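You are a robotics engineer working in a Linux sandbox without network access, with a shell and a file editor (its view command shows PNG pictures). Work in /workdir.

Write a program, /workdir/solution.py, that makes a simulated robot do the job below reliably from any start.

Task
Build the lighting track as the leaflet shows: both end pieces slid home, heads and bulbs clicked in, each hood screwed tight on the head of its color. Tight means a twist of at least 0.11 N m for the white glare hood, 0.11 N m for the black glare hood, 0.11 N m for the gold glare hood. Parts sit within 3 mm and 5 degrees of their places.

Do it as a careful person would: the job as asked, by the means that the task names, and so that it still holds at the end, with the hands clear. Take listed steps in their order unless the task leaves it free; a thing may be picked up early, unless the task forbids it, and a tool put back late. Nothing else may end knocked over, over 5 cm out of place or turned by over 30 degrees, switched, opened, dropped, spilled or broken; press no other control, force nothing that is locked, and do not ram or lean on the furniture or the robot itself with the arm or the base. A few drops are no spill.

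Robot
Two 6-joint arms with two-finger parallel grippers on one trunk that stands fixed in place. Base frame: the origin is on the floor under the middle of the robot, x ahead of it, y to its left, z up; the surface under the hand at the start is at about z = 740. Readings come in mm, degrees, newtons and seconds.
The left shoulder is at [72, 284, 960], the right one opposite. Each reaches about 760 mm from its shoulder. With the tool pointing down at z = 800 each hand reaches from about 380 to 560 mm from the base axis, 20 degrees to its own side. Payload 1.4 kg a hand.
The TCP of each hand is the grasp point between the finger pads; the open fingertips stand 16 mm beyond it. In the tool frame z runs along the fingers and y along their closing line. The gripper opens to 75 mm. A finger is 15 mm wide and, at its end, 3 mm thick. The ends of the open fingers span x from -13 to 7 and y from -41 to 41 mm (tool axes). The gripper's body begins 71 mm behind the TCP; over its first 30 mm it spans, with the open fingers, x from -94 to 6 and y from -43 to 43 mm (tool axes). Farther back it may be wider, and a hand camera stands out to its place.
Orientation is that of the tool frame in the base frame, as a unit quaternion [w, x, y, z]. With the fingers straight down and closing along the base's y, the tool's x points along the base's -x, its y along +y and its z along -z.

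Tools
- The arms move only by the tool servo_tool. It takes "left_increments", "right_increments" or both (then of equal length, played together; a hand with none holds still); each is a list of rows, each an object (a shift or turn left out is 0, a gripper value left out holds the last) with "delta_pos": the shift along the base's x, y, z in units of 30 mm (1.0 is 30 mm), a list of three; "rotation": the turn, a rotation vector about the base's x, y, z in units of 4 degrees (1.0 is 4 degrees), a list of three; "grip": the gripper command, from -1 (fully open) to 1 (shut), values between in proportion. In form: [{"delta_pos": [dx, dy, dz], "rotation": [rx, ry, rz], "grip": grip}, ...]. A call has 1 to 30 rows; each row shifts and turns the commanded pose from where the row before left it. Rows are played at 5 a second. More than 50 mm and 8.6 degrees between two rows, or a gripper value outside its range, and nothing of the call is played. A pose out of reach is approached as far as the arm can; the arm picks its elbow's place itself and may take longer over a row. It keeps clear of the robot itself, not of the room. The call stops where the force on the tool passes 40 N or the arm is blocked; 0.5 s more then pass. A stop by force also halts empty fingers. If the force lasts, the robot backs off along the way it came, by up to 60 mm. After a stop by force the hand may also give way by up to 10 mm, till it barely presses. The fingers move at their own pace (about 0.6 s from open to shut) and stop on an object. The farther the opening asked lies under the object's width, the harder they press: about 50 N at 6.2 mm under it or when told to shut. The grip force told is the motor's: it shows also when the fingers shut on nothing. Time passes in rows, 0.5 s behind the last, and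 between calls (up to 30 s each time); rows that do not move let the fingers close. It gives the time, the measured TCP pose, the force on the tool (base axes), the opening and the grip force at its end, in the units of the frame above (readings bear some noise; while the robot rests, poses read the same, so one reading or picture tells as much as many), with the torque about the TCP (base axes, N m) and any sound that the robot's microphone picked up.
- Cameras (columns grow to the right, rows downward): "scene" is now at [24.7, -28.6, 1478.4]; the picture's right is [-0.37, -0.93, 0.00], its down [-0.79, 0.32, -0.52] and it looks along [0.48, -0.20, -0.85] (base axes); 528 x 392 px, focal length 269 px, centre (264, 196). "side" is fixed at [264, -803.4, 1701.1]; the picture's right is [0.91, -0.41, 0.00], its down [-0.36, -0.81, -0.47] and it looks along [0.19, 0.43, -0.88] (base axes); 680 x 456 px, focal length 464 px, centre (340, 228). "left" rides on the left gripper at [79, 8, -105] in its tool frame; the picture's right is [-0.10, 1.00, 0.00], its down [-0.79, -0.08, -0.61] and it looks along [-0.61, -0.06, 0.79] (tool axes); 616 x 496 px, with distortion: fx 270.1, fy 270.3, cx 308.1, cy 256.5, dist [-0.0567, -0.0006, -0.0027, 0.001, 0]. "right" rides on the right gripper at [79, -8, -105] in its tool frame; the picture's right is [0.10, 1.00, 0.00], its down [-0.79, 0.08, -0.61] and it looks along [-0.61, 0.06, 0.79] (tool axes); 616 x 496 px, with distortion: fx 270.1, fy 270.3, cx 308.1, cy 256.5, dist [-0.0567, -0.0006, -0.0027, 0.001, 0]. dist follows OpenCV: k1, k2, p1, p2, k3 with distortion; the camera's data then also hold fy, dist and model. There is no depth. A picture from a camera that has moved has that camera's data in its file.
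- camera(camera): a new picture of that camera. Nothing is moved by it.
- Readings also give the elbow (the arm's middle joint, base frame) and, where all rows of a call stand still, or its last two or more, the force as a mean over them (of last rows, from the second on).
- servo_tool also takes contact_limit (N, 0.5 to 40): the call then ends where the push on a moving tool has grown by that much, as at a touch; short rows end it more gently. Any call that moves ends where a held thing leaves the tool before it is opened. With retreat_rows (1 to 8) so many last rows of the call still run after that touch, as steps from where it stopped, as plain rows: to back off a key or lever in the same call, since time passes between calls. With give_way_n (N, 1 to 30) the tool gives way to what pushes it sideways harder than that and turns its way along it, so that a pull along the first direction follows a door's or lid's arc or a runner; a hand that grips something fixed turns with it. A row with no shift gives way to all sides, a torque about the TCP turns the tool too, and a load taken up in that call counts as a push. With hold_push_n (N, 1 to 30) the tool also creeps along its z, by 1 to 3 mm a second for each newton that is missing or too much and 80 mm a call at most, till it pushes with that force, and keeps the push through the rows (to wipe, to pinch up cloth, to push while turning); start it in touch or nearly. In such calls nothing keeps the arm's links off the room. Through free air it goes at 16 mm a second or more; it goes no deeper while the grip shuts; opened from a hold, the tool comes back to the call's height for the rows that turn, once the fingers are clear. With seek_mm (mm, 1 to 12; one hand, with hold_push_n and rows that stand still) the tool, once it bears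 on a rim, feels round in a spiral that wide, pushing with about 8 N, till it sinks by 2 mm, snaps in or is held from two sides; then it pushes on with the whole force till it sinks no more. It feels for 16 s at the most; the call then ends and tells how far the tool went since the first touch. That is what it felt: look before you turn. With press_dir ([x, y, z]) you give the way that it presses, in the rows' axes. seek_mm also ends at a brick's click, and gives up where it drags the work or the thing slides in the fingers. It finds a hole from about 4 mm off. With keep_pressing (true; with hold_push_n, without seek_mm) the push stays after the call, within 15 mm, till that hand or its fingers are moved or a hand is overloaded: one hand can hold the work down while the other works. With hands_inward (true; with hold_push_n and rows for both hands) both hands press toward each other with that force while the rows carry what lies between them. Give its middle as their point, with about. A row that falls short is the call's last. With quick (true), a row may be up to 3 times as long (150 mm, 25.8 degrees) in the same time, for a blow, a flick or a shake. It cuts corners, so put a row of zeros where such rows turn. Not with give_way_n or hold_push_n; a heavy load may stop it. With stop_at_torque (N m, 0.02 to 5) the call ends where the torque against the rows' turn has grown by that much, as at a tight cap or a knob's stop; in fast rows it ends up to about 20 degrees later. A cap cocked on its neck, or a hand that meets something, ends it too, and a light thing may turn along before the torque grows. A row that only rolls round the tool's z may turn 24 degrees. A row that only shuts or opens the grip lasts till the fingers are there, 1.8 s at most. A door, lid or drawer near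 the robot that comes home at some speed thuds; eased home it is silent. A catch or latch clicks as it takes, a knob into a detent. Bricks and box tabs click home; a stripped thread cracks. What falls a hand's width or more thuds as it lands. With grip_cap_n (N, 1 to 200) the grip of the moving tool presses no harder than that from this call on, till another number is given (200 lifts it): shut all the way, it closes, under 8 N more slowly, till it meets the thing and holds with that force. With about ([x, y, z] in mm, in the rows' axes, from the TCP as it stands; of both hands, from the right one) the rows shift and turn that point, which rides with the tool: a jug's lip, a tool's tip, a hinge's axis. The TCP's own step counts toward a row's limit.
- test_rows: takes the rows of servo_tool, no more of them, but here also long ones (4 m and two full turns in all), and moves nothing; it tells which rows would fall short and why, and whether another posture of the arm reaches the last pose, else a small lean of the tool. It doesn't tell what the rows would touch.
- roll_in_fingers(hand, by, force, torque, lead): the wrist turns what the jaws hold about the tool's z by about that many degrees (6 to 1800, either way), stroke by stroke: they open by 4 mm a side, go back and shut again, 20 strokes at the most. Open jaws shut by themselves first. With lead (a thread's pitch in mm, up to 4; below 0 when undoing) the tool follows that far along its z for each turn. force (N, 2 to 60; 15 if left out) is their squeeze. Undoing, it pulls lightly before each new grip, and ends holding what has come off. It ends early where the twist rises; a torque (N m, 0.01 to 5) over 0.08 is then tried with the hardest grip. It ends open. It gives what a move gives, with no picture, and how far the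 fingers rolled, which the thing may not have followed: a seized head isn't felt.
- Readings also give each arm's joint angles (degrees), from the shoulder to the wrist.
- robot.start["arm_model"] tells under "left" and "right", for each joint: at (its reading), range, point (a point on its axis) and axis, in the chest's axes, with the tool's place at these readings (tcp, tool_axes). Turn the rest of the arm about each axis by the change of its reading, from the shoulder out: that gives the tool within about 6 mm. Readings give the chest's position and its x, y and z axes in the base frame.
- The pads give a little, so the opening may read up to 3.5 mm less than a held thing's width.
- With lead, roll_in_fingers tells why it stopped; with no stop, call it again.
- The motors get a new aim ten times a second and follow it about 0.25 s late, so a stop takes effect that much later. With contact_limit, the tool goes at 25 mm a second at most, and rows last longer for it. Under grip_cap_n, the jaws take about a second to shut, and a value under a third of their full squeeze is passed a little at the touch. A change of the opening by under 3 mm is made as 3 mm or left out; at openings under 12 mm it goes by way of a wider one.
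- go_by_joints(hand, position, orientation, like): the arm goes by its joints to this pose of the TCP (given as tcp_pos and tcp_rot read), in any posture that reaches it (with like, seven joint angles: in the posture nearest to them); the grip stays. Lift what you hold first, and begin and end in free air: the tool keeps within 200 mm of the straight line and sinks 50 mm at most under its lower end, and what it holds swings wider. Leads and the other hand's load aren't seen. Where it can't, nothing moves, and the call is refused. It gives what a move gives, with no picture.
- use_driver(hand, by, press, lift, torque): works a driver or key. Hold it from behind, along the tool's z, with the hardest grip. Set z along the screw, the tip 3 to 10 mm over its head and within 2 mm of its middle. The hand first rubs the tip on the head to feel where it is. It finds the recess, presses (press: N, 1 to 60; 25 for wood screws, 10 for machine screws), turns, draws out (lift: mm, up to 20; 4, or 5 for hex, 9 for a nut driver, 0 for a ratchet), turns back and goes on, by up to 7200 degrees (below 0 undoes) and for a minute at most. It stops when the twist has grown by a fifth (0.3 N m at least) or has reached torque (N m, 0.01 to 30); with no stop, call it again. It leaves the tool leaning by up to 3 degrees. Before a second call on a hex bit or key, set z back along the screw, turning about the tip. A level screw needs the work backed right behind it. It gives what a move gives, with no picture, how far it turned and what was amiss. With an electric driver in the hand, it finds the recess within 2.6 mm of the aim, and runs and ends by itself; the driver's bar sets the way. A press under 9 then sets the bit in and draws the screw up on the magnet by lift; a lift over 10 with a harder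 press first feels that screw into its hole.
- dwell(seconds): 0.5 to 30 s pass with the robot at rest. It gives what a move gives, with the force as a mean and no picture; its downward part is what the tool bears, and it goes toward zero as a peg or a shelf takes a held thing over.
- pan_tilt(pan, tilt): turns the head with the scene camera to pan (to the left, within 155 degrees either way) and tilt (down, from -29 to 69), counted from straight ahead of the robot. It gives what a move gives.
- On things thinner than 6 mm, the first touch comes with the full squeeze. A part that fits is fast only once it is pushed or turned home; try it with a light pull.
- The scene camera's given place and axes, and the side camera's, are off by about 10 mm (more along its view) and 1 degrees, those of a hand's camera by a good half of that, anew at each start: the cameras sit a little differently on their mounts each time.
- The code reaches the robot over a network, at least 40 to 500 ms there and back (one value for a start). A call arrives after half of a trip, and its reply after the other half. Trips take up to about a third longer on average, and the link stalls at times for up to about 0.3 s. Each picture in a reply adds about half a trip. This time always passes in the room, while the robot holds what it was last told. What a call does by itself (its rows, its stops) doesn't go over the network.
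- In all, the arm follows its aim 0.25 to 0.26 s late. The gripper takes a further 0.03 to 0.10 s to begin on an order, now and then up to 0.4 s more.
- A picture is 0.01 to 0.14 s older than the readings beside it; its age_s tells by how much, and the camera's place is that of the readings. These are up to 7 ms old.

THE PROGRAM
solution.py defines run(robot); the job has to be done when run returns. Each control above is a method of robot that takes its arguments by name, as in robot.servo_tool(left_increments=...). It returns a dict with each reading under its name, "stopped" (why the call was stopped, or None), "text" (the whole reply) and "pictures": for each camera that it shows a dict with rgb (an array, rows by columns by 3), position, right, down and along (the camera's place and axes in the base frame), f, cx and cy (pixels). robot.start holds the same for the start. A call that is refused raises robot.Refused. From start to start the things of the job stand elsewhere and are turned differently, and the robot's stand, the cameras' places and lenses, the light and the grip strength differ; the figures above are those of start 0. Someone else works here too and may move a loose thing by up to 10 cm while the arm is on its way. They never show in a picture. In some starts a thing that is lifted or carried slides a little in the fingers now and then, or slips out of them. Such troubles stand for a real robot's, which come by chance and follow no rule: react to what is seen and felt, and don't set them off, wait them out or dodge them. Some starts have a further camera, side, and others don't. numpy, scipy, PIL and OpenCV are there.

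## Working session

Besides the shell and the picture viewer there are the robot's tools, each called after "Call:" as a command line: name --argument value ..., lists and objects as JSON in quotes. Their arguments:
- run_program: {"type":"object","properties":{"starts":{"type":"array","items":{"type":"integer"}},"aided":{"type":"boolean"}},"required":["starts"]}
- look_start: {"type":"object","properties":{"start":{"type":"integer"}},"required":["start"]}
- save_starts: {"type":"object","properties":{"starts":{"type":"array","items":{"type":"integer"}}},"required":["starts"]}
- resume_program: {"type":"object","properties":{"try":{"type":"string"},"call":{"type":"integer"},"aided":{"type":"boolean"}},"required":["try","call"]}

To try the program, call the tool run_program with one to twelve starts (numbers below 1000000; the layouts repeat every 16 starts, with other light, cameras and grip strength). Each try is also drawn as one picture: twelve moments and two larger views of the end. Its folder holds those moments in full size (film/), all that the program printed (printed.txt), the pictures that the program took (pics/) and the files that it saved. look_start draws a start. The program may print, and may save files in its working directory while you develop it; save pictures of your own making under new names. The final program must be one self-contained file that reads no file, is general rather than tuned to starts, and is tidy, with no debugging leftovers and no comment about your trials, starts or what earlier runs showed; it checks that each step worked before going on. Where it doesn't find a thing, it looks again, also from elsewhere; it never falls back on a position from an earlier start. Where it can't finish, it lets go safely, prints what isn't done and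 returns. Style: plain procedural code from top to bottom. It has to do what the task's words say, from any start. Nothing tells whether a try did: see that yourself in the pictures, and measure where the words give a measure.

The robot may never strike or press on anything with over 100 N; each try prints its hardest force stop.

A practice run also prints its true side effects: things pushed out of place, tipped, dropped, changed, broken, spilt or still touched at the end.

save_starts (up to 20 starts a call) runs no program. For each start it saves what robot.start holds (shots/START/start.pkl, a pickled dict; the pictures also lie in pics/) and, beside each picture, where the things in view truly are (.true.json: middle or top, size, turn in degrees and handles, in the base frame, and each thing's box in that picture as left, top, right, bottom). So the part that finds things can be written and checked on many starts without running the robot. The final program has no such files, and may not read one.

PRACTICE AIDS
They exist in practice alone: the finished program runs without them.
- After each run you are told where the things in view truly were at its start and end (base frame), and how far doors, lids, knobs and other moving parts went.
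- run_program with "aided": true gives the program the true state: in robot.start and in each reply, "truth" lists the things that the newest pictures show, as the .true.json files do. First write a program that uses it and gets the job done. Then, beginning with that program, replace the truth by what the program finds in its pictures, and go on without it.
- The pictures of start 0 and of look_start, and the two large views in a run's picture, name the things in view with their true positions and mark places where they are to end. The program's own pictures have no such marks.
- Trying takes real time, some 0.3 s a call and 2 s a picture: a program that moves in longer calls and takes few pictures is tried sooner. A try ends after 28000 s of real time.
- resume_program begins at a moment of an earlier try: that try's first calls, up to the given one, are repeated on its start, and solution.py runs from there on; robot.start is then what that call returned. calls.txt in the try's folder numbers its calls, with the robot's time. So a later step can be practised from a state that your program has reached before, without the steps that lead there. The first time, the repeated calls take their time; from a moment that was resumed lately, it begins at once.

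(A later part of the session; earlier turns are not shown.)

```bash
cd /workdir; cat src/s08_planning.py src/s09_handling.py
```

```text
# ---------------------------------------------------------------- planning
# A grasp is a tool pose in a thing's frame. A stance is a tool pose in the work frame.

PAD = 9.5        # the middle of the fingers' contact lies this far beyond the TCP
HOVER = 55.0     # the tool comes in from this far off
REGRASP = 5.0    # the cost of setting a part down on its way
ENTRY = {'feed': 22.0, 'cap': 22.0, 'head': 20.0, 'bulb': 42.0, 'hood': 35.0}   # so far from home a part is lined up
RIM = {'feed': 14.0, 'cap': 14.0, 'head': 10.5, 'bulb': 15.0, 'hood': 26.7}     # so far from home it begins to enter
PUSH = {'feed': 16.0, 'cap': 16.0, 'head': 22.0, 'bulb': 16.0, 'hood': 6.0}     # the force that takes it home


def opening_for(width):
    return min(OPEN, width + 17)


def grasp_sites(kind):
    """Where a part can be pinched: a frame that closes along its y, the width, a cost, and whether it can be fitted so."""
    if kind == 'head':
        return ([(shift(0, 0, 20) @ rz(a), 58, 0, True) for a in range(0, 180, 30)]
                + [(shift(0, 0, z) @ rz(a), 58, 1, False) for a in range(15, 180, 15) for z in (13, 30)]
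                + [(shift(0, y, -24) @ rz(90), 62, 1.5, False) for y in (-8, 0, 8)]
                + [(shift(x, 0, -24), 32, 2, False) for x in (-15, 0, 15)]
                + [(shift(0, 0, -5) @ rz(a), 14, 4, False) for a in range(0, 180, 30)])
    if kind == 'bulb':
        return [(shift(0, 0, 18.5), 50, 0, True)]
    if kind == 'hood':
        return [(shift(0, 0, 6), 58, 0, True), (shift(0, 0, 16), 58, 1, False)]
    middle = -9 if kind == 'feed' else 9
    sites = [(shift(middle, 0, 0) @ rz(a), 36, 0, True) for a in (0, 180)]
    sites += [(shift(middle, 0, z) @ rz(a + skew), 36, 2 + abs(skew) / 6, False) for a in (0, 180) for z in (0, 6) for skew in (-24, -12, 0, 12, 24)]
    if kind == 'feed':
        return sites + [(shift(-8, 0, 9) @ rz(a), 56, 6, False) for a in (90, 270)]
    return sites + [(rz(a + skew), 38, 2 + abs(skew) / 6, False) for a in (90, 270) for skew in (-12, 0, 12)]


def grasps(thing):
    """The ways to hold a part, and the turns that leave the part alike."""
    shape, kind = thing['model'], thing['kind']
    if 'grasps' not in shape:
        rows, itself = [], [dict(model=shape, T=np.eye(4))]
        for site, width, cost, final in grasp_sites(kind):
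            tools = site @ ry(np.arange(-175, 181, 10 if kind == 'head' else 5)) @ DOWN @ shift(0, 0, -PAD)
            closed = hand_points('left', width + (1 if kind == 'head' else 14))
            rows += [(T, width, cost, final) for T in tools[room(tools, closed, itself, -1e3) > 0]]
        shape['grasps'] = dict(zip(('poses', 'widths', 'costs', 'final'), map(np.array, zip(*rows))))
        shape['grasps']['alike'] = alike_turns(kind)
    return shape['grasps']


def hover(tools):
    return offset(HOVER * unit(UP - tools[..., :3, 2])) @ tools


def stance_costs(hand, tools, width, obstacles, way=(), need=1.5):
    """How awkward each stance is, with the hover over it and the given shifts from it; inf where it can't be taken."""
    lean = angle_between(tools[:, :3, 2], np.negative(UP))
    costs = np.where(lean < 71 - 2 * need, (lean / 45) ** 2, np.inf)
    stages = [lambda T: T, hover] + [lambda T, step=step: offset(step) @ T for step in way]
    margin, spare = np.full(len(tools), 14.0), np.full(len(tools), 10.0)
    for stage in stages:
        i = np.nonzero((margin > 3) & (costs < np.inf))[0]
        margin[i] = np.minimum(margin[i], joint_margin(joints_for(hand, stage(tools[i]))))
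    for stage in stages + [lambda T: (T + hover(T)) / 2]:
        i = np.nonzero((margin > 3) & (spare > need) & (costs < np.inf))[0]
        spare[i] = np.minimum(spare[i], room(stage(tools[i]), hand_points(hand, opening_for(width)), obstacles))
    return np.where((margin > 3) & (spare > need), costs + ((14 - margin) / 6) ** 2 + ((10 - spare) / 5) ** 2, np.inf)


def grasp_costs(hand, thing, poses, obstacles, among=True, way=()):
    """Stance costs for the part at each pose, by pose, turn that leaves it alike, and grasp."""
    table = grasps(thing)
    costs = np.full((len(poses), len(table['alike']), len(table['poses'])), np.inf)
    for width in set(table['widths']):
        some = (table['widths'] == width) & among
        tools = poses[:, None, None] @ table['alike'][:, None] @ table['poses'][some]
        costs[:, :, some] = stance_costs(hand, tools.reshape(-1, 4, 4), width, obstacles, way).reshape(tools.shape[:3])
    return costs


def home_of(thing):
    """The pose in which the part belongs."""
    return thing['base']['T'] @ thing['seat']


def forward(thing):
    """The direction in which a part goes home."""
    return home_of(thing)[:3, :3] @ {'feed': (1, 0, 0), 'cap': (-1, 0, 0)}.get(thing['kind'], (0, 0, -1))


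def way_in(thing):
    """Shifts from the part's home: to where it is lined up, and to over that."""
    entry = -ENTRY[thing['kind']] * forward(thing)
    return [entry + [0, 0, z] for z in ((5, 40) if thing['kind'] in END_PIECES else (0, 18))]


def nearest_home(thing):
    """Of the poses in which the part belongs, the one that is turned most like the part."""
    homes = home_of(thing) @ alike_turns(thing['kind'], 1)
    return homes[length(between(homes, thing['T'])[:, 3:]).argmin()]


def entered(thing):
    """Whether the part is already on the last, guided stretch of its way home."""
    miss, back = between(nearest_home(thing), thing['T']), -forward(thing)
    short, slack = miss[:3] @ back, 3 if thing['turned'] else 1
    return -4 * slack < short < RIM[thing['kind']] - 2 and length(miss[:3] - short * back) < 3.5 * slack and length(miss[3:]) < 7 * slack


def fitting_costs(hand, thing, tools):
    """How ill each stance suits pushing the part home: the wrist may give way, or a head hide its own tongue from the camera."""
    q = joints_for(hand, tools)
    lag = joint_torques(hand, q, PUSH[thing['kind']] * forward(thing)) / STIFFNESS
    costs = (np.maximum(abs(lag).max(-1) - 13, 0) / 3.5) ** 2 + (np.maximum(-joint_margin(q + lag), 0) / 4) ** 2
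    sight = place(home_of(thing)) - place(tools @ camera_mount(hand, ARM[hand]['errors']))
    return costs + (thing['kind'] == 'head') * np.clip((50 - angle_between(sight, forward(thing))) / 5, 0, 5)


def home_costs(hand, thing, obstacles):
    """The cost of fitting the part with each grasp, by turn that leaves it alike and grasp."""
    table, home = grasps(thing), home_of(thing)
    costs = grasp_costs(hand, thing, home[None], obstacles, table['final'], way_in(thing))[0]
    possible = costs < np.inf
    if possible.any():
        costs[possible] += fitting_costs(hand, thing, (home @ table['alike'][:, None] @ table['poses'])[possible])
    if thing['kind'] in END_PIECES:
        costs[:, room(home @ table['poses'], hand_points(hand, 31), [THINGS['track']]) < 1.5] = np.inf
    return with_strokes(costs) if thing['kind'] == 'hood' else costs


def with_strokes(costs):
    """The costs of stances round a hood, allowing for the room that the hand needs to turn it."""
    onward = np.array([np.roll(costs, k, 0) for k in range(9)])
    return onward[:4].max(0) + 0.4 * np.cumsum(onward == np.inf, 0).astype(bool).sum(0)


def free_places(thing, rests):
    """Poses on open stretches of the table in which the part could be set down."""
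    cells = table_cells()
    cells = cells[(table_margin(cells) > 70) & (cells[:, 0] > 235)]
    spare = np.min([gap(t['model'], apply(inverse(t['T']), cells)) - 35 * (t['kind'] in ('track', 'leaflet'))
                    for t in known_things(thing)], 0)
    reach = np.sort([length((cells - shoulder(hand))[:, :2]) for hand in HANDS], 0)
    worth = np.minimum(spare, 110) - 0.3 * abs(reach[0] - 370) - 0.1 * np.minimum(reach[1], 600)
    spots = []
    for i in np.argsort(-worth):
        if spare[i] > thing['model']['radius'] + 15 and reach[0, i] < 560 and all(length(cells[i] - s) > 85 for s in spots):
            spots.append(cells[i])
    turns = np.concatenate([rz(np.arange(0, 360, 360 if thing['kind'] in ROUND and abs(rest[2, 2]) > 0.99 else 30)) @ rest for rest in rests])
    return (offset(np.array(spots[:18]).reshape(-1, 3) * [1, 1, 0])[:, None] @ resting(thing, turns)).reshape(-1, 4, 4)


def plan(thing, ignored=(), aside=False):
    """The first leg of the part's way home, or with aside to any free place: hand, grasp, pose to set it down in.

    The last is None where the leg ends at the part's home. Gives None if there is no way.
    """
    table = grasps(thing)
    obstacles = {hand: obstacles_for(hand, thing, *ignored) for hand in HANDS}
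    taking = np.array([grasp_costs(h, thing, thing['T'][None], obstacles[h])[0] for h in HANDS]) + table['costs'] + thing['shunned']
    fitting = np.array([home_costs(h, thing, obstacles[h]).min(0) for h in HANDS]) + (np.inf if aside else 0)
    if taking.min() == np.inf or (fitting.min() == np.inf and not aside):
        return None
    to_go, setting = fitting, None
    for rests, enough in ((1, REGRASP + 2), (STEADY_RESTS[thing['kind']], 1e3)):
        if (taking.min(1) + to_go).min() < enough:
            break
        places = free_places(thing, RESTS[thing['kind']][:rests])
        if not len(places):
            break
        first = np.minimum(taking.min(1), 1e6)
        among = (first <= np.sort(first.ravel())[:12].max()) & (first < 1e6) | (table['final'] | (rests > 1)) & (not aside)
        there = np.array([grasp_costs(h, thing, places, obstacles[h], some).min(1) for h, some in zip(HANDS, among)]) + table['costs']
        for _ in range(4):
            onward = np.zeros(len(places)) if aside else (there + to_go[:, None]).min((0, 2))
            setting = there + onward[:, None] + REGRASP
            to_go = np.minimum(fitting, setting.min(1))
    total = taking + to_go[:, None]
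    if total.min() == np.inf:
        return None
    h, k, g = np.unravel_index(total.argmin(), total.shape)
    rest = None if fitting[h, g] <= to_go[h, g] else places[setting[h, :, g].argmin()]
    return dict(hand=HANDS[h], grasp=table['alike'][k] @ table['poses'][g], width=table['widths'][g], rest=rest, index=(h, k, g), cost=total.min())


def in_the_way(thing):
    """A loose part that lies where this one has to go in."""
    track = np.array([offset(step * f) @ home_of(thing) for step in way_in(thing) for f in (0, 0.5, 1)])
    return next((t for t in loose_parts(thing) if room(track, skin(thing['model']), [t], 0).min() < 5), None)


def loose_parts(*left_out):
    return [t for t in known_things(*left_out) if t['kind'] in ENTRY and not t['fitted']]


def neighbours(thing, *poses):
    """The loose parts that lie nearest to the given poses of a part."""
    return sorted(loose_parts(thing), key=lambda t: min(length(place(t['T']) - place(T)) for T in poses))[:4]


def next_leg(thing):
    """The part to move next, so that this one gets home, and its leg."""
    blocker = in_the_way(thing)
    leg = None if blocker else plan(thing)
    if leg:
        return thing, leg
    near = neighbours(thing, thing['T'], home_of(thing))
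    suspects = [blocker] if blocker else [t for t in near if plan(thing, [t])] or (near if plan(thing, near) else [])
    for suspect in sorted(suspects, key=lambda t: t['cleared']):
        for part in [suspect] + [t for t in neighbours(suspect, suspect['T'])[:2] if t is not thing]:
            leg = plan(part, aside=True)
            if leg and (part is suspect or plan(suspect, [part], aside=True)):
                part['cleared'] += 1
                return part, leg
    raise Setback(f'no way to take the {thing["name"]} to its place')


# ---------------------------------------------------------------- handling

def lose(thing):
    thing.update(last=place(thing['T']), T=None, fitted=False)


def close_fit(view, thing, T, stiffness, others, reach=14):
    """Fits one thing to a close view, from about the pose T."""
    maps = loose_evidence(view, others)
    starts = [T, match(view, maps, thing['model'], T[None], reach, detail=70)[0][0]]
    fit = max((fit_edges(view, thing['model'], start, T, stiffness, others, (7, 5, 4, 3, 2)) for start in starts), key=lambda f: f['support'])
    total, telling, _ = agreement(view, maps, thing['model'], fit['T'])
    fit['purity'] = total / max(telling, 50)
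    return fit


def inspect(hand, thing):
    """Looks at a lying part from close by and corrects its pose."""
    view = look(hand)
    flat = np.allclose(levelled(thing, shift(0, 0, 1) @ thing['T']), thing['T'], atol=0.2)
    fit = close_fit(view, thing, thing['T'], spring(4, 4, 0.5, 0.1, 0.1, 5) if flat else spring(4, 4, 2, 3, 3, 4), known_things(thing))
    if fit['support'] < (0.4 if fit['purity'] > 0.4 or entered(thing) else 0.6):
        lose(thing)
        raise Setback(f'the {thing["name"]} is not where it was')
    return fit['T']


def squared(hand, hold):
    """The hold nearest to the given one that the pads allow."""
    kind, middle = ARM[hand]['load']['kind'], ARM[hand]['pinch']
    yaw = np.degrees(np.arctan2(-hold[1, 0], hold[1, 1]))
    flat_sided = kind in END_PIECES or kind == 'head' and middle[2] < -14
    pinch = offset(middle) @ rz(90 * round(yaw / 90) if flat_sided else yaw)
    frame = hold @ pinch
    return offset(place(frame) * [1, 0, 1]) @ ry(np.degrees(np.arctan2(frame[0, 2], frame[2, 2]))) @ inverse(pinch)


def measure_hold(hand, view):
    """Measures how the part sits between the fingers, where it may have slid, pivoted or spun. Gives the fit's support."""
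    arm = ARM[hand]
    thing, tool, hold = arm['load'], view['tool'], squared(hand, arm['hold'])
    across, up = tool[:3, 1], (tool @ hold)[:3, 2]
    axes = np.kron(np.eye(2), np.c_[np.cross(across, up), across, up])
    stiffness = axes @ spring(3, 0.5, 3, 0.4, 5, 0.4) @ axes.T
    fingers, bare = dict(model=gripper_model(view['width']), T=tool), {**view, 'clear': view['inside']}

    def best_fits(holds, reaches):
        starts = [tool @ squared(hand, start) for start in holds]
        fits = [fit_edges(bare, thing['model'], T, T, stiffness, [fingers], reaches) for T in starts]
        changes = between(tool @ hold, np.array([fit['T'] for fit in fits]))
        marks = [fit['closeness'] for fit in fits] - 0.003 * length(changes[:, :3]) - 0.003 * length(changes[:, 3:])
        return [fits[i] for i in np.argsort(-marks)[:3]]

    x, z, pivot = grid((0, -5, 5), (0, -4, 4, 9), (0, -8, 8, -16, 16, -25, 25))
    rough = best_fits(shift(x, 0, PAD + z) @ ry(pivot) @ shift(0, 0, -PAD) @ hold, (8, 5, 3))
    spins = rz(np.arange(-12, 13, 3) if thing['kind'] == 'head' else [0])
    fit = best_fits(np.concatenate([inverse(tool) @ fit['T'] @ spins for fit in rough]), (4, 3, 2.5, 2, 2))[0]
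    if thing['kind'] in END_PIECES:   # they are too small to show a slight pivot
        kept = fit_edges(bare, thing['model'], tool @ hold, tool @ hold, spring(3, 3, 3, 0.1, 0.1, 0.1), [fingers])
        fit = kept if kept['closeness'] > fit['closeness'] - 0.08 else fit
    thing['T'], arm['hold'] = fit['T'], inverse(tool) @ fit['T']
    return fit['support']


def take_hold(thing, leg):
    """Closes the fingers on a part, looking at it twice on the way."""
    hand = leg['hand']
    set_grip(hand, opening_for(leg['width']))
    travel(hand, joints_for(hand, hover(thing['T'] @ leg['grasp'])))
    thing['T'] = inspect(hand, thing)
    tool = thing['T'] @ leg['grasp']
    move_straight(hand, nudged(tool, 0.45 * between(tool, hover(tool))), 10)
    thing['T'] = inspect(hand, thing)
    tool = thing['T'] @ leg['grasp']
    move_straight(hand, tool, 8)
    settle(hand, tool, 1.5)
    hold = inverse(tool_of(hand)) @ thing['T']
    set_grip(hand, 0)
    if not -7 < width_of(hand) - leg['width'] < 4:
        set_grip(hand, opening_for(leg['width']))
        back_off(hand)
        raise Setback(f'the fingers missed the {thing["name"]}')
    ARM[hand].update(load=thing, pinch=apply(leg['grasp'], [0, 0, PAD]), span=width_of(hand))
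    ARM[hand]['hold'] = squared(hand, hold)


def back_off(hand):
    """Draws the hand straight away from the work, as far as the arm allows."""
    tool = tool_of(hand)
    for share in (1, 0.6, 0.3):
        for step in (place(hover(tool)) - place(tool), -HOVER * tool[:3, 2], [0, 0, HOVER]):
            T = offset(share * np.array(step)) @ tool
            if joint_margin(joints_for(hand, T)) > 1.5:
                return move_straight(hand, T, 10)


def check_hold(hand):
    """Looks at the held part to see how it sits in the fingers. Gives the view."""
    view = look(hand)
    support = measure_hold(hand, view)
    note('hold', support)
    if support < 0.4:
        raise Setback(f'the {ARM[hand]["load"]["name"]} sits badly in the fingers')
    return view


def local_shift(view, thing):
    """How far off a part's place appears in a close view, going by what carries it; as a pose to put before its home."""
    origin = place(home_of(thing))
    carriers = [t for t in known_things(thing) if t['kind'] == 'track' or t['fitted'] and length((place(t['T']) - origin)[:2]) < 15]
    seen = [visible_edges(view, t['model'], t['T'], known_things(t)) for t in carriers]
    points, normals = (np.vstack([edges[key] for edges in seen]) for key in ('X', 'normal'))
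    near, stiffness, fits = length(points - origin) < 170, spring(2.5, 2.5, 2, 0.3, 0.3, 0.3), []
    for step in np.stack(grid(*[(0, -2.5, 2.5)] * 3, 0, 0, 0), -1):
        for reach in (5, 3, 2, 2):
            X = apply(nudged(offset(origin), step), points[near] - origin)
            pixels, depth = project(view, X)
            H, b, hits = edge_equations(view, dict(X=X, pixels=pixels, depth=depth, normal=normals[near]), reach, origin)
            step = step + np.linalg.solve(H + stiffness, b - stiffness @ step)
        fits.append((hits[2] - 0.3 * step[:3] @ step[:3], step))
    return nudged(offset(origin), max(fits, key=lambda fit: fit[0])[1]) @ offset(-origin)


def aim(hand, home):
    """Looks at the held part and its place together. Gives the tool's pose that puts the part home."""
    return local_shift(check_hold(hand), ARM[hand]['load']) @ home @ inverse(ARM[hand]['hold'])


def line_up(hand, thing):
    """Brings the held part before its place. Gives its home pose and the tool's pose that puts it there."""
    way, homes = way_in(thing), home_of(thing) @ grasps(thing)['alike']
    tools = homes @ inverse(ARM[hand]['hold'])
    costs = stance_costs(hand, tools, width_of(hand), obstacles_for(hand, thing), way, need=-1) + fitting_costs(hand, thing, tools)
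    costs = with_strokes(costs) if thing['kind'] == 'hood' else costs
    if costs.min() == np.inf:
        raise Setback(f'the {thing["name"]} cannot be fitted as it is held')
    home = homes[costs.argmin()]
    travel(hand, joints_for(hand, offset(way[1]) @ home @ inverse(ARM[hand]['hold'])))
    tool = aim(hand, home)
    for _ in range(4):
        move_straight(hand, offset(way[0]) @ tool, 8)
        settle(hand, offset(way[0]) @ tool)
        tool = aim(hand, home)
        miss = between(offset(way[0]) @ tool, tool_of(hand))
        if length(miss[:3]) < 2 and length(miss[3:]) < 1.5:
            break
    return home, tool


def let_go(hand):
    """Opens the fingers and backs the hand off."""
    arm = ARM[hand]
    if arm['load']:
        arm['load']['T'] = tool_of(hand) @ arm['hold']
    arm.update(load=None, hold=None)
    set_grip(hand, opening_for(width_of(hand)))
    back_off(hand)


def put_down(hand, planned=None):
    """Sets the held part down in the planned pose or, failing that, on any free place."""
    thing = ARM[hand]['load']
    rests = free_places(thing, RESTS[thing['kind']][:STEADY_RESTS[thing['kind']]])
    rests = (np.concatenate([rests] if planned is None else [planned[None], rests])[:, None] @ grasps(thing)['alike']).reshape(-1, 4, 4)
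    tools = rests @ inverse(ARM[hand]['hold'])
    costs = stance_costs(hand, tools, width_of(hand), obstacles_for(hand, thing), need=-1) + length(place(tools) - place(tool_of(hand))) / 300
    if planned is not None:
        costs += 10 * (length(place(rests) - place(planned)) > 1) + angle_between(rests[:, :3, 2], planned[:3, 2]) / 20
    if costs.min() == np.inf:
        raise Setback(f'there is no place for the {thing["name"]}')
    rest = rests[costs.argmin()]
    travel(hand, joints_for(hand, hover(rest @ inverse(ARM[hand]['hold']))))
    measure_hold(hand, look(hand))
    tool = rest @ inverse(ARM[hand]['hold'])
    move_straight(hand, shift(0, 0, 6) @ tool, 12)
    move_straight(hand, tool, 3)
    let_go(hand)
    thing.update(T=levelled(thing, thing['T']), shunned=0.0)
    thing['T'] = levelled(thing, inspect(hand, thing))
```

```bash
cd /workdir; cat src/s10_fitting.py src/s11_job.py
```

```text
# ---------------------------------------------------------------- fitting
# Here tool is always the pose of the tool that puts the held part home.

NO_FORCE = np.zeros(3)
ON_BOARD = np.array([0, 0, -5.0])   # keeps an end piece down while it slides
TAPS = [(0, 0, 0), (0, 0, 0), (1.2, 0, 0), (-1.2, 0, 0), (0, 1.3, 0), (0, -1.3, 0), (0, 0, 4), (0, 0, -4)]   # along, across, turned
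TIGHT = 0.27     # the twist (N m) that a hood is given: the 0.11 asked for, and a margin for the reading
THREAD = 1100.0  # a hood goes on by about this angle


def way_left(hand, tool):
    """Where the tool stands, counted from the given pose."""
    return between(tool, loaded_tool(hand))[:3]


def relax(hand):
    """Stops bearing on the work, so that the hand does not spring when it opens."""
    bear(hand, loaded_tool(hand), NO_FORCE)


def sliding_stance(thing, tool, short, aside=0.0):
    """The tool's pose with an end piece on the board, so far short of home; its nose dips to clear the track's lip."""
    ahead = forward(thing)
    across = np.cross(UP, ahead)
    mouth = apply(THINGS['track']['T'], [0, -np.sign(ahead[1]) * TRACK_HALF, BOARD_TOP])
    return offset(aside * across - short * ahead - UP) @ turned_about(mouth, across * min(3, 0.3 * short)) @ tool


def slide(hand, thing, tool, forces, least, aside=0.0):
    """Pushes an end piece along the board with each of the forces. Gives how far short of home it is then."""
    ahead = forward(thing)
    for force in forces:
        short = max(-way_left(hand, tool) @ ahead - 6, least)
        bear(hand, sliding_stance(thing, tool, short, aside), ON_BOARD + force * ahead)
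        note('slide', force, between(tool, loaded_tool(hand)))
    return -way_left(hand, tool) @ ahead


def enter_track(hand, thing, home, tool):
    """Sets an end piece on the board and slides its tongue into the track. Gives the tool's pose, aimed anew if need be."""
    for aside in (0, 1.5, -1.5):
        bear(hand, sliding_stance(thing, tool, 21, aside), ON_BOARD)
        if slide(hand, thing, tool, (3, 4, 5, 7), 6, aside) < RIM[thing['kind']] - 3:
            return tool
        bear(hand, sliding_stance(thing, tool, 24), NO_FORCE)
        move_straight(hand, offset(way_in(thing)[0]) @ tool, 5)
        tool = aim(hand, home)
    raise Setback(f'the {thing["name"]} does not enter the track')


def hang_at(hand, T):
    """Lowers the tool to T from just above, over and over, until it comes out right. Gives the pose then aimed at."""
    aimed = shift(0, 0, -1.5) @ T
    for attempt in range(6):
        bear(hand, shift(0, 0, 7) @ aimed, NO_FORCE)
        bear(hand, aimed, NO_FORCE)
        miss = between(T, tool_of(hand))
        note('hang', miss)
        if attempt == 5 or length(miss[:2]) < 0.5 + 0.1 * attempt and abs(miss[2]) < 1.2 and length(miss[3:]) < 1:
            return aimed
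        aimed = nudged(aimed, -0.65 * np.clip(miss, -2.5, 2.5))


def enter_from_above(hand, thing, home, tool):
    """Sets the part down lightly at one spot after another until it sinks in. Gives the tool's pose, aimed anew if need be."""
    rim = RIM[thing['kind']]
    for x, y, yaw in TAPS:
        aimed = hang_at(hand, home @ shift(x, y, rim + 1.5) @ rz(yaw) @ inverse(home) @ tool)
        bear(hand, shift(0, 0, -3.5) @ aimed, NO_FORCE)
        bear(hand, shift(0, 0, -5) @ aimed, [0, 0, -5])
        note('tap', way_left(hand, tool))
        if way_left(hand, tool)[2] < rim - 3:
            return tool
        bear(hand, shift(0, 0, 8) @ aimed, NO_FORCE)
        tool = aim(hand, home)
    raise Setback(f'the {thing["name"]} does not go in')


def press_down(hand, tool, most):
    """Presses the held part down, harder as long as it resists, up to the most force. Tells whether it clicked."""
    trim, force, height = np.zeros(6), 3, way_left(hand, tool)[2]
    while force <= most and 'snap' not in ARM[hand]['heard']:
        bear(hand, shift(0, 0, max(height - 3, -1)) @ nudged(tool, trim), [0, 0, -force])
        miss = between(tool, loaded_tool(hand))
        note('press', force, miss, ARM[hand]['heard'])
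        if length(miss[:2]) > 6 or miss[2] < -6:
            break
        force += 0 if height - miss[2] > 2 else 3
        trim, height = np.clip(trim - 0.5 * miss * [1, 1, 0, 1, 1, 1], -4, 4), miss[2]
    return 'snap' in ARM[hand]['heard']


def holds_fast(hand):
    """Tries the held part with a light pull."""
    relax(hand)
    start = tool_of(hand)
    bear(hand, shift(0, 0, 4) @ start, [0, 0, 3])
    return way_left(hand, start)[2] < 2.5


def stroke_range(hand, thing, stance):
    """The angles about a hood's axis between which the hand can turn it."""
    angles = np.arange(-150, 151, 5.0)
    tools = stance(angles)
    blocked = angles[(joint_margin(joints_for(hand, tools)) < 6) | (room(tools, hand_points(hand, OPEN), obstacles_for(hand, thing)) < 4)]
    low, high = max([*blocked[blocked < 0], -155]) + 5, min([*blocked[blocked > 0], 155]) - 5
    if high - low < 25:
        raise Setback(f'there is no room to turn the {thing["name"]}')
    low = max(low, min(-75, high - 150))
    return low, min(high, low + 150)


def screw(hand, thing, tool):
    """Turns a hood on stroke by stroke, in small steps toward the end. Tells whether it got tight."""
    arm = ARM[hand]
    axis = place(tool @ arm['hold'])
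    sweep = length((place(arm_frames(hand, joints_of(hand))[3]) - axis)[:2])
    pace = np.clip(np.degrees(8 / sweep), 2, 7)

    def stance(angle):
        return shift(0, 0, 2.5) @ turned_about(axis, np.multiply.outer(angle, UP)) @ tool

    def arc(start, end):
        return stance(np.linspace(start, end, int(abs(end - start) / pace) + 2))

    low, high = stroke_range(hand, thing, stance)
    thing['T'] = tool_of(hand) @ arm['hold']
    arm.update(load=None, hold=None)
    angle, twists, most = 0.0, [0.1, 0.1], thing['turned'] + THREAD + 400
    while thing['turned'] < most:
        if angle <= low:
            relax(hand)
            set_grip(hand, OPEN)
            play(hand, joints_for(hand, arc(angle, high)[1:]))
            settle(hand, stance(high), 1.5)
            set_grip(hand, 0)
            angle = high
        if not 52 < width_of(hand) < 62 or 'pop' in arm['heard']:
            raise Setback(f'the {thing["name"]} is not between the fingers')
        idle = np.median(twists[:25])
        step = 2.5 if max(twists[-2:]) > idle + 0.1 else 8 if thing['turned'] > THREAD - 120 else 40
        end = max(angle - step, low)
        twists.append(bear_along(hand, arc(angle, end), [0, 0, -4])[hand + '_ft_torque'][2])
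        thing['turned'], angle = thing['turned'] + angle - end, end
        note('twist', thing['turned'], twists[-1], between(stance(angle), tool_of(hand)))
        if twists[-1] > idle + TIGHT:
            bear(hand, shift(0, 0, -2.5) @ stance(angle + 2.5), [0, 0, -10])
            return True
    return False


def fit(hand, thing):
    """Takes the held part home, lets go and looks whether it sits as it should."""
    kind, resumed = thing['kind'], entered(thing)
    if resumed:
        home = nearest_home(thing)
        tool = aim(hand, home)
    else:
        back_off(hand)
        check_hold(hand)
        home, tool = line_up(hand, thing)
        thing['turned'] = 0.0
    ARM[hand]['heard'] = ''
    if not resumed:
        mark(thing, 'lined', hand=hand, home=home, tool=tool)
        tool = (enter_track if kind in END_PIECES else enter_from_above)(hand, thing, home, tool)
    if kind in END_PIECES:
        fast = slide(hand, thing, tool, (10, 14, 18, 22, 10, 3), 0) < 7
    elif kind == 'hood':
        press_down(hand, tool, 21 if thing['turned'] else 6)
        if way_left(hand, tool)[2] > 10:
            raise Setback(f'the {thing["name"]} does not come down to its thread')
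        if not resumed and angle_between(tool[:3, 2], np.negative(UP)) > 22:
            return take_anew(hand, thing)
        fast = screw(hand, thing, tool)
    else:
        fast = press_down(hand, tool, 30) or holds_fast(hand)
        if not fast and not resumed:
            raise Setback(f'the {thing["name"]} does not click in')
    if kind not in END_PIECES:
        relax(hand)
    let_go(hand)
    if not (sits_home(look(hand), thing) and fast):
        raise Setback(f'the {thing["name"]} is not fast in its place')
    thing.update(T=home_of(thing), fitted=True)


def take_anew(hand, thing):
    """Leaves a hood standing on its thread, so that it can be taken again with the hand more upright."""
    relax(hand)
    let_go(hand)
    thing.update(T=shift(0, 0, 4.5) @ home_of(thing), shunned=0.0)


def sits_home(view, thing, least=0.4):
    """Corrects the pose of a part at its place from a close view. Tells whether it is home."""
    home, seen, back = nearest_home(thing), local_shift(view, thing), -forward(thing)
    starts = [seen @ offset(short * back) @ home for short in np.arange(0, RIM[thing['kind']], 3)]
    fits = [fit_edges(view, thing['model'], T, T, spring(3, 3, 3, 3, 3, 3), known_things(thing), (5, 4, 3, 2, 2)) for T in starts]
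    best = max(fits, key=lambda fit: fit['support'] - 0.004 * length(between(starts[0], fit['T'])[:3]))
    miss = between(starts[0], best['T'])
    note('seat', best['support'], best['count'], miss)
    if best['support'] < least:
        lose(thing)
        return False
    thing['T'] = inverse(seen) @ best['T']
    return miss[:3] @ back < 1.8 and length(miss[:3]) < 3 and length(miss[3:]) < 4.5


# ---------------------------------------------------------------- the job

STEPS = (['power feed', 'end cap'] + [f'{colour} head' for colour in COLOURS]
         + ['bulb 1', 'bulb 2', 'bulb 3'] + [f'{colour} hood' for colour in COLOURS])


def survey(robot):
    """Calibrates both arms and finds every thing on the table."""
    begin(robot)
    views = [view for hand in HANDS for view in calibrate(hand)]
    find_leaflet(views)
    search(views)
    bulbs = [t for t in THINGS.values() if t['kind'] == 'bulb' and t['T'] is not None]
    for bulb, T in zip(bulbs, sorted((t['T'] for t in bulbs), key=lambda T: -T[1, 3])):
        bulb['T'] = T


def shun(thing, leg):
    """Makes grasps like the one that has just failed less welcome."""
    table = grasps(thing)
    alike = length(between(leg['grasp'], table['alike'][:, None] @ table['poses'])[..., 3:]) < 25
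    thing['shunned'] = thing['shunned'] + 3 * alike * (np.array(HANDS) == leg['hand'])[:, None, None]


def free_hands():
    """Gets the hands empty and away from the work, after a step that went wrong."""
    for hand in HANDS:
        thing = ARM[hand]['load']
        if thing:
            thing['T'] = tool_of(hand) @ ARM[hand]['hold']
        if thing and not (entered(thing) and (thing['turned'] or thing['kind'] in END_PIECES)):
            relax(hand)
            back_off(hand)
            measure_hold(hand, look(hand))
            put_down(hand)
        elif thing or arm_room(hand, joints_of(hand)[None])[0, 0] < 15:
            relax(hand)
            let_go(hand)


def find_again(thing):
    """Looks for a part that has got lost: first at its place, if it was near that, and then all over the table."""
    if 'last' in thing and length((thing['last'] - place(home_of(thing)))[:2]) < 40:
        for view in look_further(place(home_of(thing))[None], np.ones(1), 0):
            thing['T'] = home_of(thing)
            sits_home(view, thing, 0.6)
    if thing['T'] is None:
        search([])
    if thing['T'] is None:
        raise Setback(f'the {thing["name"]} is not to be seen')


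def advance(thing):
    """Does the next thing that brings the part nearer to being fitted."""
    free_hands()
    if thing['T'] is None:
        find_again(thing)
    part, leg = next_leg(thing)
    note('leg', part['name'], leg['hand'], leg['cost'], leg['rest'] is not None, angle_between((part['T'] @ leg['grasp'])[:3, 2], [0, 0, -1]))
    try:
        take_hold(part, leg)
        if leg['rest'] is None:
            fit(leg['hand'], part)
        else:
            back_off(leg['hand'])
            check_hold(leg['hand'])
            put_down(leg['hand'], leg['rest'])
    except Setback:
        shun(part, leg)
        raise


def install(thing):
    for _ in range(12):
        try:
            advance(thing)
        except Setback as setback:
            print(f'Trying again: {setback}.')
        if thing['fitted']:
            return
    raise Setback(f'the {thing["name"]} could not be fitted')


def clear_hands():
    for step in [free_hands] + [lambda hand=hand: park(hand) for hand in HANDS]:
        try:
            step()
        except Setback as setback:
            print(f'While clearing the hands: {setback}.')


def run(robot):
    try:
        survey(robot)
        for name in STEPS:
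            install(THINGS[name])
    except Setback as setback:
        print(f'Giving up: {setback}.')
    clear_hands()
    undone = [name for name in STEPS if not THINGS[name]['fitted']]
    print('Not done: ' + ', '.join(undone) + '.' if undone else 'The lighting track is built.')
```

```bash
cd /workdir; cat src/s06_survey.py src/s07_finding.py
```

```text
# ---------------------------------------------------------------- survey

SCENE = {}


def add_things():
    names = [('track', 'track', 'white'), ('leaflet', 'leaflet', 'white'), ('head block', 'head block', 'wood'),
             ('bulb block', 'bulb block', 'wood'), ('power feed', 'feed', 'white'), ('end cap', 'cap', 'white')]
    for i, colour in enumerate(COLOURS):
        names += [(f'{colour} head', 'head', colour), (f'bulb {i + 1}', 'bulb', 'white'), (f'{colour} hood', 'hood', colour)]
    for name, kind, colour in names:
        THINGS[name] = dict(name=name, kind=kind, colour=colour, model=make_model(kind, colour), T=None,
                            fitted=False, shunned=0.0, cleared=0, turned=0.0)
    track = THINGS['track']
    THINGS['power feed'].update(base=track, seat=shift(0, TRACK_HALF + 20.2, 25) @ rz(-90))
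    THINGS['end cap'].update(base=track, seat=shift(0, -TRACK_HALF - 3.1, 25) @ rz(-90))
    for i, colour in enumerate(COLOURS):
        head = THINGS[f'{colour} head']
        head.update(base=track, seat=shift(0, (1 - i) * SLOT_PITCH, TRACK_TOP + 34) @ rz(90))
        THINGS[f'bulb {i + 1}'].update(base=head, seat=shift(0, 0, 39))
        THINGS[f'{colour} hood'].update(base=head, seat=shift(0, 0, 60.3))


def find_table(view):
    """The outline of the table top, from the head camera's picture."""
    x, y = np.meshgrid(np.arange(150, 1200, 10.0), np.arange(-1200, 1200, 10.0))
    spots = np.dstack([x, y, 0 * x + TABLE])
    top = (sample(view['tones']['table'], project(view, spots)[0]) > 0) & in_sight(view, spots)
    _, labels, stats, _ = cv2.connectedComponentsWithStats(cv2.erode(top.astype(np.uint8), np.ones((3, 3), np.uint8)))
    top = labels == 1 + stats[1:, cv2.CC_STAT_AREA].argmax()
    SCENE['table'] = ConvexHull(np.c_[x[top], y[top]]).equations


def table_margin(points):
    """How far inside the table's outline points lie."""
    return -(points[..., :2] @ SCENE['table'][:, :2].T + SCENE['table'][:, 2]).max(-1) + 10


def over_table(view, z, margin):
    """The pixels that look at the level z at least the margin inside the table's outline."""
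    h, w = view['clear'].shape
    pixels = np.dstack(np.meshgrid(np.arange(1.5, w, 4), np.arange(1.5, h, 4)))
    inside = table_margin(on_level(view, pixels, z)) > margin
    return cv2.resize(inside.astype(np.uint8), (w, h), interpolation=cv2.INTER_NEAREST) > 0


def find_leaflet(views):
    """Finds the leaflet, which stands behind the track, by its pale outline against the table."""
    leaflet = THINGS['leaflet']
    rough = leaflet['T'] is None
    T = offset(place(THINGS['track']['T']) + [330, 0, 133]) @ rz(-90) @ rx(64) if rough else leaflet['T']
    edges = np.r_[np.stack(grid(np.linspace(-200, 200, 15), -148, 0, 0, -1, 0), -1),
                  np.stack(grid(-210, np.linspace(-138, 60, 9), 0, -1, 0, 0), -1),
                  np.stack(grid(210, np.linspace(-138, 60, 9), 0, 1, 0, 0), -1)]
    views = sorted(views, key=lambda view: -in_sight(view, apply(T, edges[:, :3])).sum() / length(place(view['T']) - place(T)))[:6]
    for step in (14, 7, 3) if rough else (7, 3):
        x, y, yaw = grid(*[np.arange(-10, 11) * step] * 2, np.arange(-8, 9) * step / 3)
        poses = offset(place(T)) @ shift(x, y, 0) @ rz(yaw) @ offset(-place(T)) @ T
        contrast = sum(side * sample(view['tones']['table'] * view['clear'], project(view, apply(poses, edges[:, :3] + side * step * edges[:, 3:]))[0]).sum(1)
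                       for view in views for side in (1, -1))
        T = poses[contrast.argmax()]
    leaflet['T'] = T


def viewpoints(hand):
    """Many joint poses at which the hand hangs well above the table, with the camera's poses."""
    count, s = 6000, SIDE[hand]
    swing = RANDOM.uniform(-75, 70, count)
    lean = RANDOM.uniform(0, 360, count)
    tools = (offset(shoulder(hand) * [1, 1, 0]) @ rz(s * swing) @ shift(RANDOM.uniform(230, 560, count), 0, RANDOM.uniform(880, 1010, count))
             @ rz(lean) @ ry(RANDOM.uniform(0, 45, count)) @ rz(RANDOM.uniform(-110, 110, count) - lean) @ DOWN)
    q = joints_for(hand, tools)
    q = q[(joint_margin(q) > 9) & (q[:, 2] > 42) & (place(tools)[:, 0] > 240)]
    q = q[arm_room(hand, q).min(1) >= FAR]
    return q, true_camera(hand, q, ARM[hand]['errors'])


def sight_quality(hand, cameras, points):
    """How well each camera pose shows each point, from 0 to 1."""
    blank = dict(SCENE['lens', hand], T=camera_mount(hand, ARM[hand]['errors']), tool=np.eye(4), width=OPEN)
    mask_gripper(blank)
    blank.update(T=np.eye(4), clear=cv2.erode(blank['clear'].astype(np.uint8), np.ones((41, 41), np.uint8)) > 0)
    local = apply(inverse(cameras), points)
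    distance = length(local)
    steep = (place(cameras)[:, None, 2] - points[:, 2]) / distance
    return in_sight(blank, local) * np.clip((700 - distance) / 350, 0, 1) * np.clip((steep - 0.3) / 0.4, 0, 1)


def journey_cost(hand, q):
    return abs(q - joints_of(hand)).max(-1) / 100 + 0.6 * ARM[hand]['parked']


def calibrate(hand):
    """Looks at the track from the poses that tell most about the arm's errors. Gives the views."""
    track = THINGS['track']
    q, cameras = viewpoints(hand)
    line = apply(track['T'], np.stack(grid(0, np.arange(-270, 271, 30), 20), -1))
    sight = sight_quality(hand, cameras, line).mean(1)
    good = np.argsort(sight)[::-1][:max(40, min(500, (sight > 0.55 * sight.max()).sum()))]
    q, sight, views = q[good], sight[good], []
    for _ in range(12):
        known = len(ARM[hand]['sightings'])
        if known >= 7:
            break
        news = np.linalg.slogdet(camera_spread(hand, q))[1] if known else 0
        pick = np.argmax(0.5 * news + (4 if known else 12) * sight - 0.7 * journey_cost(hand, q))
        goal, q, sight = q[pick], np.delete(q, pick, 0), np.delete(sight, pick)
        try:
            travel(hand, goal)
        except Setback:
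            continue
        view = look(hand)
        if known < 3:
            fit_fingers(view)
            solve_arm(hand)
            pose_view(view)
        sight_track(view)
        views.append(view)
    if len(ARM[hand]['sightings']) < 3:
        raise Setback(f'the {hand} camera does not find the track')
    for view in views:
        pose_view(view)
    return views


def table_cells():
    cells = np.stack(grid(np.arange(190, 850, 30.0), np.arange(-1000, 1000, 30.0), TABLE + 20), -1)
    reach = np.minimum(*(length((cells - shoulder(hand))[:, :2]) for hand in HANDS))
    return cells[(table_margin(cells) > -30) & (reach < 780)]


def coverage(view, cells):
    return sight_quality(view['camera'], view['T'][None], cells)[0]


def look_further(cells, weights, seen):
    """Takes the view that best shows the weighted cells that are not yet well seen. Gives it in a list."""
    options = []
    for hand in HANDS:
        if not ARM[hand]['load']:
            q, cameras = viewpoints(hand)
            gain = np.maximum(sight_quality(hand, cameras[:800], cells) - seen, 0) @ weights
            worth = gain / (2 + journey_cost(hand, q[:800]))
            options.append((worth.max(), hand, q[worth.argmax()]))
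    _, hand, goal = max(options, key=lambda option: option[0])
    try:
        if width_of(hand) < OPEN - 3:
            set_grip(hand, OPEN)
        travel(hand, goal)
    except Setback:
        return []
    return [look(hand)]


def begin(robot):
    ROBOT.update(robot=robot, reading=robot.start)
    add_things()
    for hand in HANDS:
        ARM[hand].update(lag=np.zeros(6), load=None, hold=None, parked=False, heard='')
        lens = make_view(command('camera', camera=hand)['pictures'][hand], hand)
        SCENE['lens', hand] = {key: lens[key] for key in ('f', 'centre', 'inside')}
    for hand in sorted(HANDS, key=lambda h: -SIDE[h] * place(tool_of(h))[1]):
        park(hand)
    for pan in (0, 25, -25):
        view = look_from_head(pan)
        if find_track(view):
            find_table(view)
            find_leaflet([view])
            return view
    raise Setback('the track is not to be seen')


# ---------------------------------------------------------------- finding the loose things

RESTS = {   # the ways a thing may lie, the usual one first
    'head block': [rx(0)], 'bulb block': [rx(0)],
    'feed': [rx(0), rx(180), rx(90), rx(-90), ry(-90)],
    'cap': [rx(0), rx(180), rx(90), rx(-90), ry(90)],
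    'head': [rx(74), rx(92) @ rz(90), rx(180), rx(58), rx(90), rx(108), rx(75) @ rz(90)],
    'bulb': [rx(0), rx(66.6), rx(180)],
    'hood': [rx(0), rx(90), rx(180)]}
STEADY_RESTS = {'feed': 5, 'cap': 5, 'head': 2, 'bulb': 2, 'hood': 2}   # so many of them serve for setting a part down
ROUND = ('bulb', 'hood')
END_PIECES = ('feed', 'cap')


def alike_turns(kind, step=15):
    """The turns that leave a thing of this kind looking the same."""
    return rz(np.arange(0, 360, step if kind in ROUND else 180 if kind == 'head' else 360))


def resting(thing, turns):
    """The turned poses, set down on the table at the origin."""
    return shift(0, 0, TABLE - apply(turns, thing['model']['hull'])[..., 2].min(-1)) @ turns


def levelled(thing, T):
    """The pose set exactly on the table, if it is all but one of the thing's firm rests."""
    for rest in RESTS[thing['kind']][:2 if thing['kind'] == 'head' else None]:
        ups = rest[2, :3] @ alike_turns(thing['kind'], 1)[:, :3, :3]
        up = T[:3, :3] @ ups[angle_between(ups, T[2, :3]).argmin()]
        flat = nudged(T, np.r_[0, 0, 0, np.degrees(np.cross(up, UP))])
        drop = apply(flat, thing['model']['hull'])[:, 2].min() - TABLE
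        if angle_between(up, UP) < 4 and abs(drop) < 4:
            return shift(0, 0, -drop) @ flat
    return T


def loose_evidence(view, others):
    """Evidence for things on the table; what lies beyond its edges tells nothing."""
    if 'zone' not in view:
        top = cv2.erode(((view['tones']['table'] > 50) & view['clear'] & over_table(view, TABLE, -40)).astype(np.uint8), np.ones((5, 5)))
        view['zone'] = np.zeros_like(top)
        if top.any():
            cv2.fillConvexPoly(view['zone'], cv2.convexHull(cv2.findNonZero(top)), 1)
    maps = {tone: np.where(view['zone'], m, np.minimum(m, 0)) for tone, m in evidence(view, others).items()}
    maps['any'] = np.maximum.reduce([np.maximum(m, 0) for m in maps.values()])
    return maps


def blobs(views, maps, tone):
    """Places just over the table that show the tone from most sides, the plainest first."""
    x, y = np.meshgrid(np.arange(150, 950, 5.0), np.arange(-1000, 1000, 5.0))
    spots = np.dstack([x, y, 0 * x + TABLE + 18])
    votes, weights = 0, 0.05
    for view, view_maps in zip(views, maps):
        weight = in_sight(view, spots) * (300 / np.maximum(length(spots - place(view['T'])), 300)) ** 3
        votes = votes + weight * np.maximum(sample(view_maps[tone], project(view, spots)[0]), 0)
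        weights = weights + weight
    votes = cv2.GaussianBlur(votes / weights * (table_margin(spots) > -15), (0, 0), 1.6)
    peaks = (votes > 0.25) & (votes == cv2.dilate(votes, np.ones((11, 11), np.uint8)))
    return spots[peaks][np.argsort(-votes[peaks])]


def best_views(views, spot, radius, others, count):
    """The indices of the views that show the spot's surroundings best."""
    ball = spot + radius * np.stack(grid((-1, 0, 1), (-1, 0, 1), (-0.3, 0.4)), -1) * 0.7
    marks = []
    for view in views:
        eye = place(view['T'])
        free = in_sight(view, ball)
        for other in others:
            if free.any() and length(place(other['T']) - spot) < other['model']['radius'] + 150:
                free &= ~hidden(other['model'], apply(inverse(other['T']), eye), apply(inverse(other['T']), ball)) | (ball[:, 2] < spot[2])
        marks.append(free.mean() ** 3 * (eye[2] - spot[2]) / max(length(eye - spot), 220) ** 2)
    return [i for i in np.argsort(marks)[::-1][:count] if marks[i] > 0.12 * max(marks)]


def match_level(views, maps, shape, poses, cell, slide):
    """Slides the model along the table from each pose, by up to slide cells, against all views at once.

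    Gives the poses found, best first, the area that each explains, and its share of the model's area.
    """
    tones = sorted({s['tone'] for s in [*shape['solids'], *shape['marks']]})
    inks = {t: tuple(float(t == name) for name in tones) for t in tones}
    middle, half = place(poses).mean(0), int(shape['radius'] / cell + 30 / cell + 2)
    span = np.arange(-half - slide, half + slide + 1) * cell
    spots = middle + np.dstack([*np.meshgrid(span, -span), np.zeros((len(span),) * 2)])
    size, spectra, areas = [fft.next_fast_len(len(span), True)] * 2, 0, 0
    for view, view_maps in zip(views, maps):
        eye, pixels = place(view['T']), project(view, spots)[0].astype(np.float32)
        from_above = dict(T=offset(eye) @ rx(180), f=(eye - middle)[2] / cell, centre=half + (eye - middle)[:2] * [1, -1] / cell)
        field = np.array([cv2.remap(view_maps[t], pixels, None, cv2.INTER_LINEAR) for t in tones])
        stencils = np.zeros((len(poses), len(tones), 2 * half + 1, 2 * half + 1), np.float32)
        for stencil, T in zip(stencils, poses):
            canvas = np.zeros((4 * half + 2, 4 * half + 2, len(tones)), np.float32)
            paint(canvas, from_above, shape, T, inks, 0, 2)
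            stencil[:] = np.atleast_3d(cv2.resize(canvas, stencil.shape[1:], interpolation=cv2.INTER_AREA)).transpose(2, 0, 1)
        spectra = spectra + (fft.rfft2(field, size) * fft.rfft2(stencils, size).conj()).sum(1)
        areas = areas + stencils.sum((1, 2, 3))
    tables = fft.irfft2(spectra, size)[:, :2 * slide + 1, :2 * slide + 1].reshape(len(poses), -1)
    v, u = np.divmod(tables.argmax(1), 2 * slide + 1)
    scores = tables.max(1)
    order = np.argsort(-scores)
    found = shift((u - slide) * cell, (slide - v) * cell, 0) @ poses
    return found[order], scores[order] * cell ** 2 / len(views), (scores / np.maximum(areas, 1))[order]


def guesses(views, maps, thing, spot):
    """Rough poses of the thing near the spot, as pairs of a score and a pose."""
    shape, found = thing['model'], []
    for k, rest in enumerate(RESTS[thing['kind']]):
        upright = thing['kind'] in ROUND and abs(rest[2, 2]) > 0.99
        turns = rz(np.arange(0, 180 if 'block' in thing['kind'] else 360, 360 if upright else 15.0)) @ rest
        poses, scores, shares = match_level(views[:3], maps[:3], shape, offset(spot * [1, 1, 0]) @ resting(thing, turns),
                                            shape['radius'] / 12, 11)
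        apart = angle_between(poses[:, :3, 0], poses[0, :3, 0]) > 60
        found += [(scores[i] * (0.9 if k else 1), poses[i]) for i in {0, apart.argmax()} if shares[i] > 0.3]
    found.sort(key=lambda guess: -guess[0])
    return [guess for guess in found[:4] if guess[0] > 0.8 * found[0][0]]


def judge(views, maps, thing, T, others):
    """Fits the thing to the views from the pose T on, and tells how well it then suits them."""
    fit = fit_jointly(views, thing['model'], T, spring(8, 8, 8, 8, 8, 8), others)
    total, telling, _ = np.sum([agreement(view, m, thing['model'], L) * (length(place(view['T']) - place(T)) / view['f']) ** 2
                                for view, m, L in zip(views, maps, fit['local'])], 0)
    lowest = apply(fit['T'], thing['model']['hull'])[:, 2].min() - TABLE
    fit.update(purity=total / max(telling, 1), score=max(total, 0) / len(views) * fit['support'] ** 2)
    fit['good'] = fit['support'] > 0.42 and fit['purity'] > 0.5 and -6 < lowest < 45 and fit['count'] > 25
    return fit


def refine(views, maps, thing, T, others):
    """The best fit from a rough pose; the thing may lean on something or stand on it."""
    shape = thing['model']
    fits = [judge(views, maps, thing, T, others)]
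    if fits[0]['support'] < 0.7:
        for size in (1, 0.6, 0.3):
            steps = RANDOM.normal(0, size, (24, 6)) * [0, 0, 7, 8, 8, 8] * ([1, 1, 0, 0, 0, 1] if 'block' in thing['kind'] else 1)
            poses = nudged(T, np.vstack([np.zeros(6), steps]))
            poses[:, 2, 3] += np.maximum(TABLE - 1 - apply(poses, shape['hull'])[..., 2].min(-1), 0)
            T = match_level(views, maps, shape, poses, min(shape['radius'] / 20, 4), 6)[0][0]
        fits.append(judge(views, maps, thing, T, others))
    return max(fits, key=lambda fit: (fit['good'], fit['score']))


def find_things(views):
    """Looks in the views for all loose things that have no pose, the largest first."""
    for tone in ('wood', 'gold', 'black', 'white'):
        trials = {}
        while True:
            wanted = {t['kind']: t for t in THINGS.values() if t['T'] is None and t['colour'] == tone and t['kind'] in RESTS}
            if not wanted:
                break
            others = known_things()
            maps = [loose_evidence(view, others) for view in views]
            queue = []
            for spot in blobs(views, maps, tone)[:14]:
                for kind, thing in wanted.items():
                    chosen = best_views(views, spot, min(thing['model']['radius'], 100), others, 4)
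                    sight = [views[i] for i in chosen], [maps[i] for i in chosen], thing
                    if chosen and (kind, *spot) not in trials:
                        trials[(kind, *spot)] = dict(guesses=guesses(*sight, spot))
                    if chosen and trials[(kind, *spot)]['guesses']:
                        queue.append((trials[(kind, *spot)], sight))
            best = None
            for trial, sight in sorted(queue, key=lambda entry: -entry[0]['guesses'][0][0]):
                if best and trial['guesses'][0][0] < 0.8 * best[2]:
                    break
                if 'fit' not in trial:
                    trial['fit'] = max((refine(*sight, T, others) for _, T in trial['guesses']), key=lambda fit: (fit['good'], fit['score']))
                if trial['fit']['good'] and (not best or trial['fit']['score'] > best[0]['score']):
                    best = trial['fit'], sight[2], trial['guesses'][0][0]
            if not best:
                break
            best[1].update(T=levelled(best[1], best[0]['T']), shunned=0.0)
            trials = {key: trial for key, trial in trials.items() if length(np.array(key[1:]) - place(best[0]['T'])) > 100}


def missing_things():
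    return [t for t in THINGS.values() if t['T'] is None and t['kind'] in RESTS]


def search(views):
    """Looks further around, with the given views to begin with, until every loose thing is found."""
    views, cells = list(views), table_cells()
    weights = 0.3 + sum(4 * np.exp(-0.5 * (length(cells - t['last']) / 100) ** 2) for t in missing_things() if 'last' in t) + 0 * cells[:, 0]
    for attempt in range(8):
        if views:
            find_things(views)
        if not missing_things():
            return
        if attempt % 3 == 1:
            for hand in HANDS:
                park(hand)
            overview = look_from_head()
            for tone in {t['colour'] for t in missing_things()}:
                for spot in blobs([overview], [loose_evidence(overview, known_things())], tone)[:8]:
                    weights = weights + 6 * np.exp(-0.5 * (length(cells - spot) / 40) ** 2)
        for _ in range(2):
            seen = np.max([0 * weights] + [coverage(view, cells) for view in views[-8:] if attempt > 3] + [coverage(view, cells) for view in views if attempt <= 3], 0)
            views += look_further(cells, weights, seen)
```

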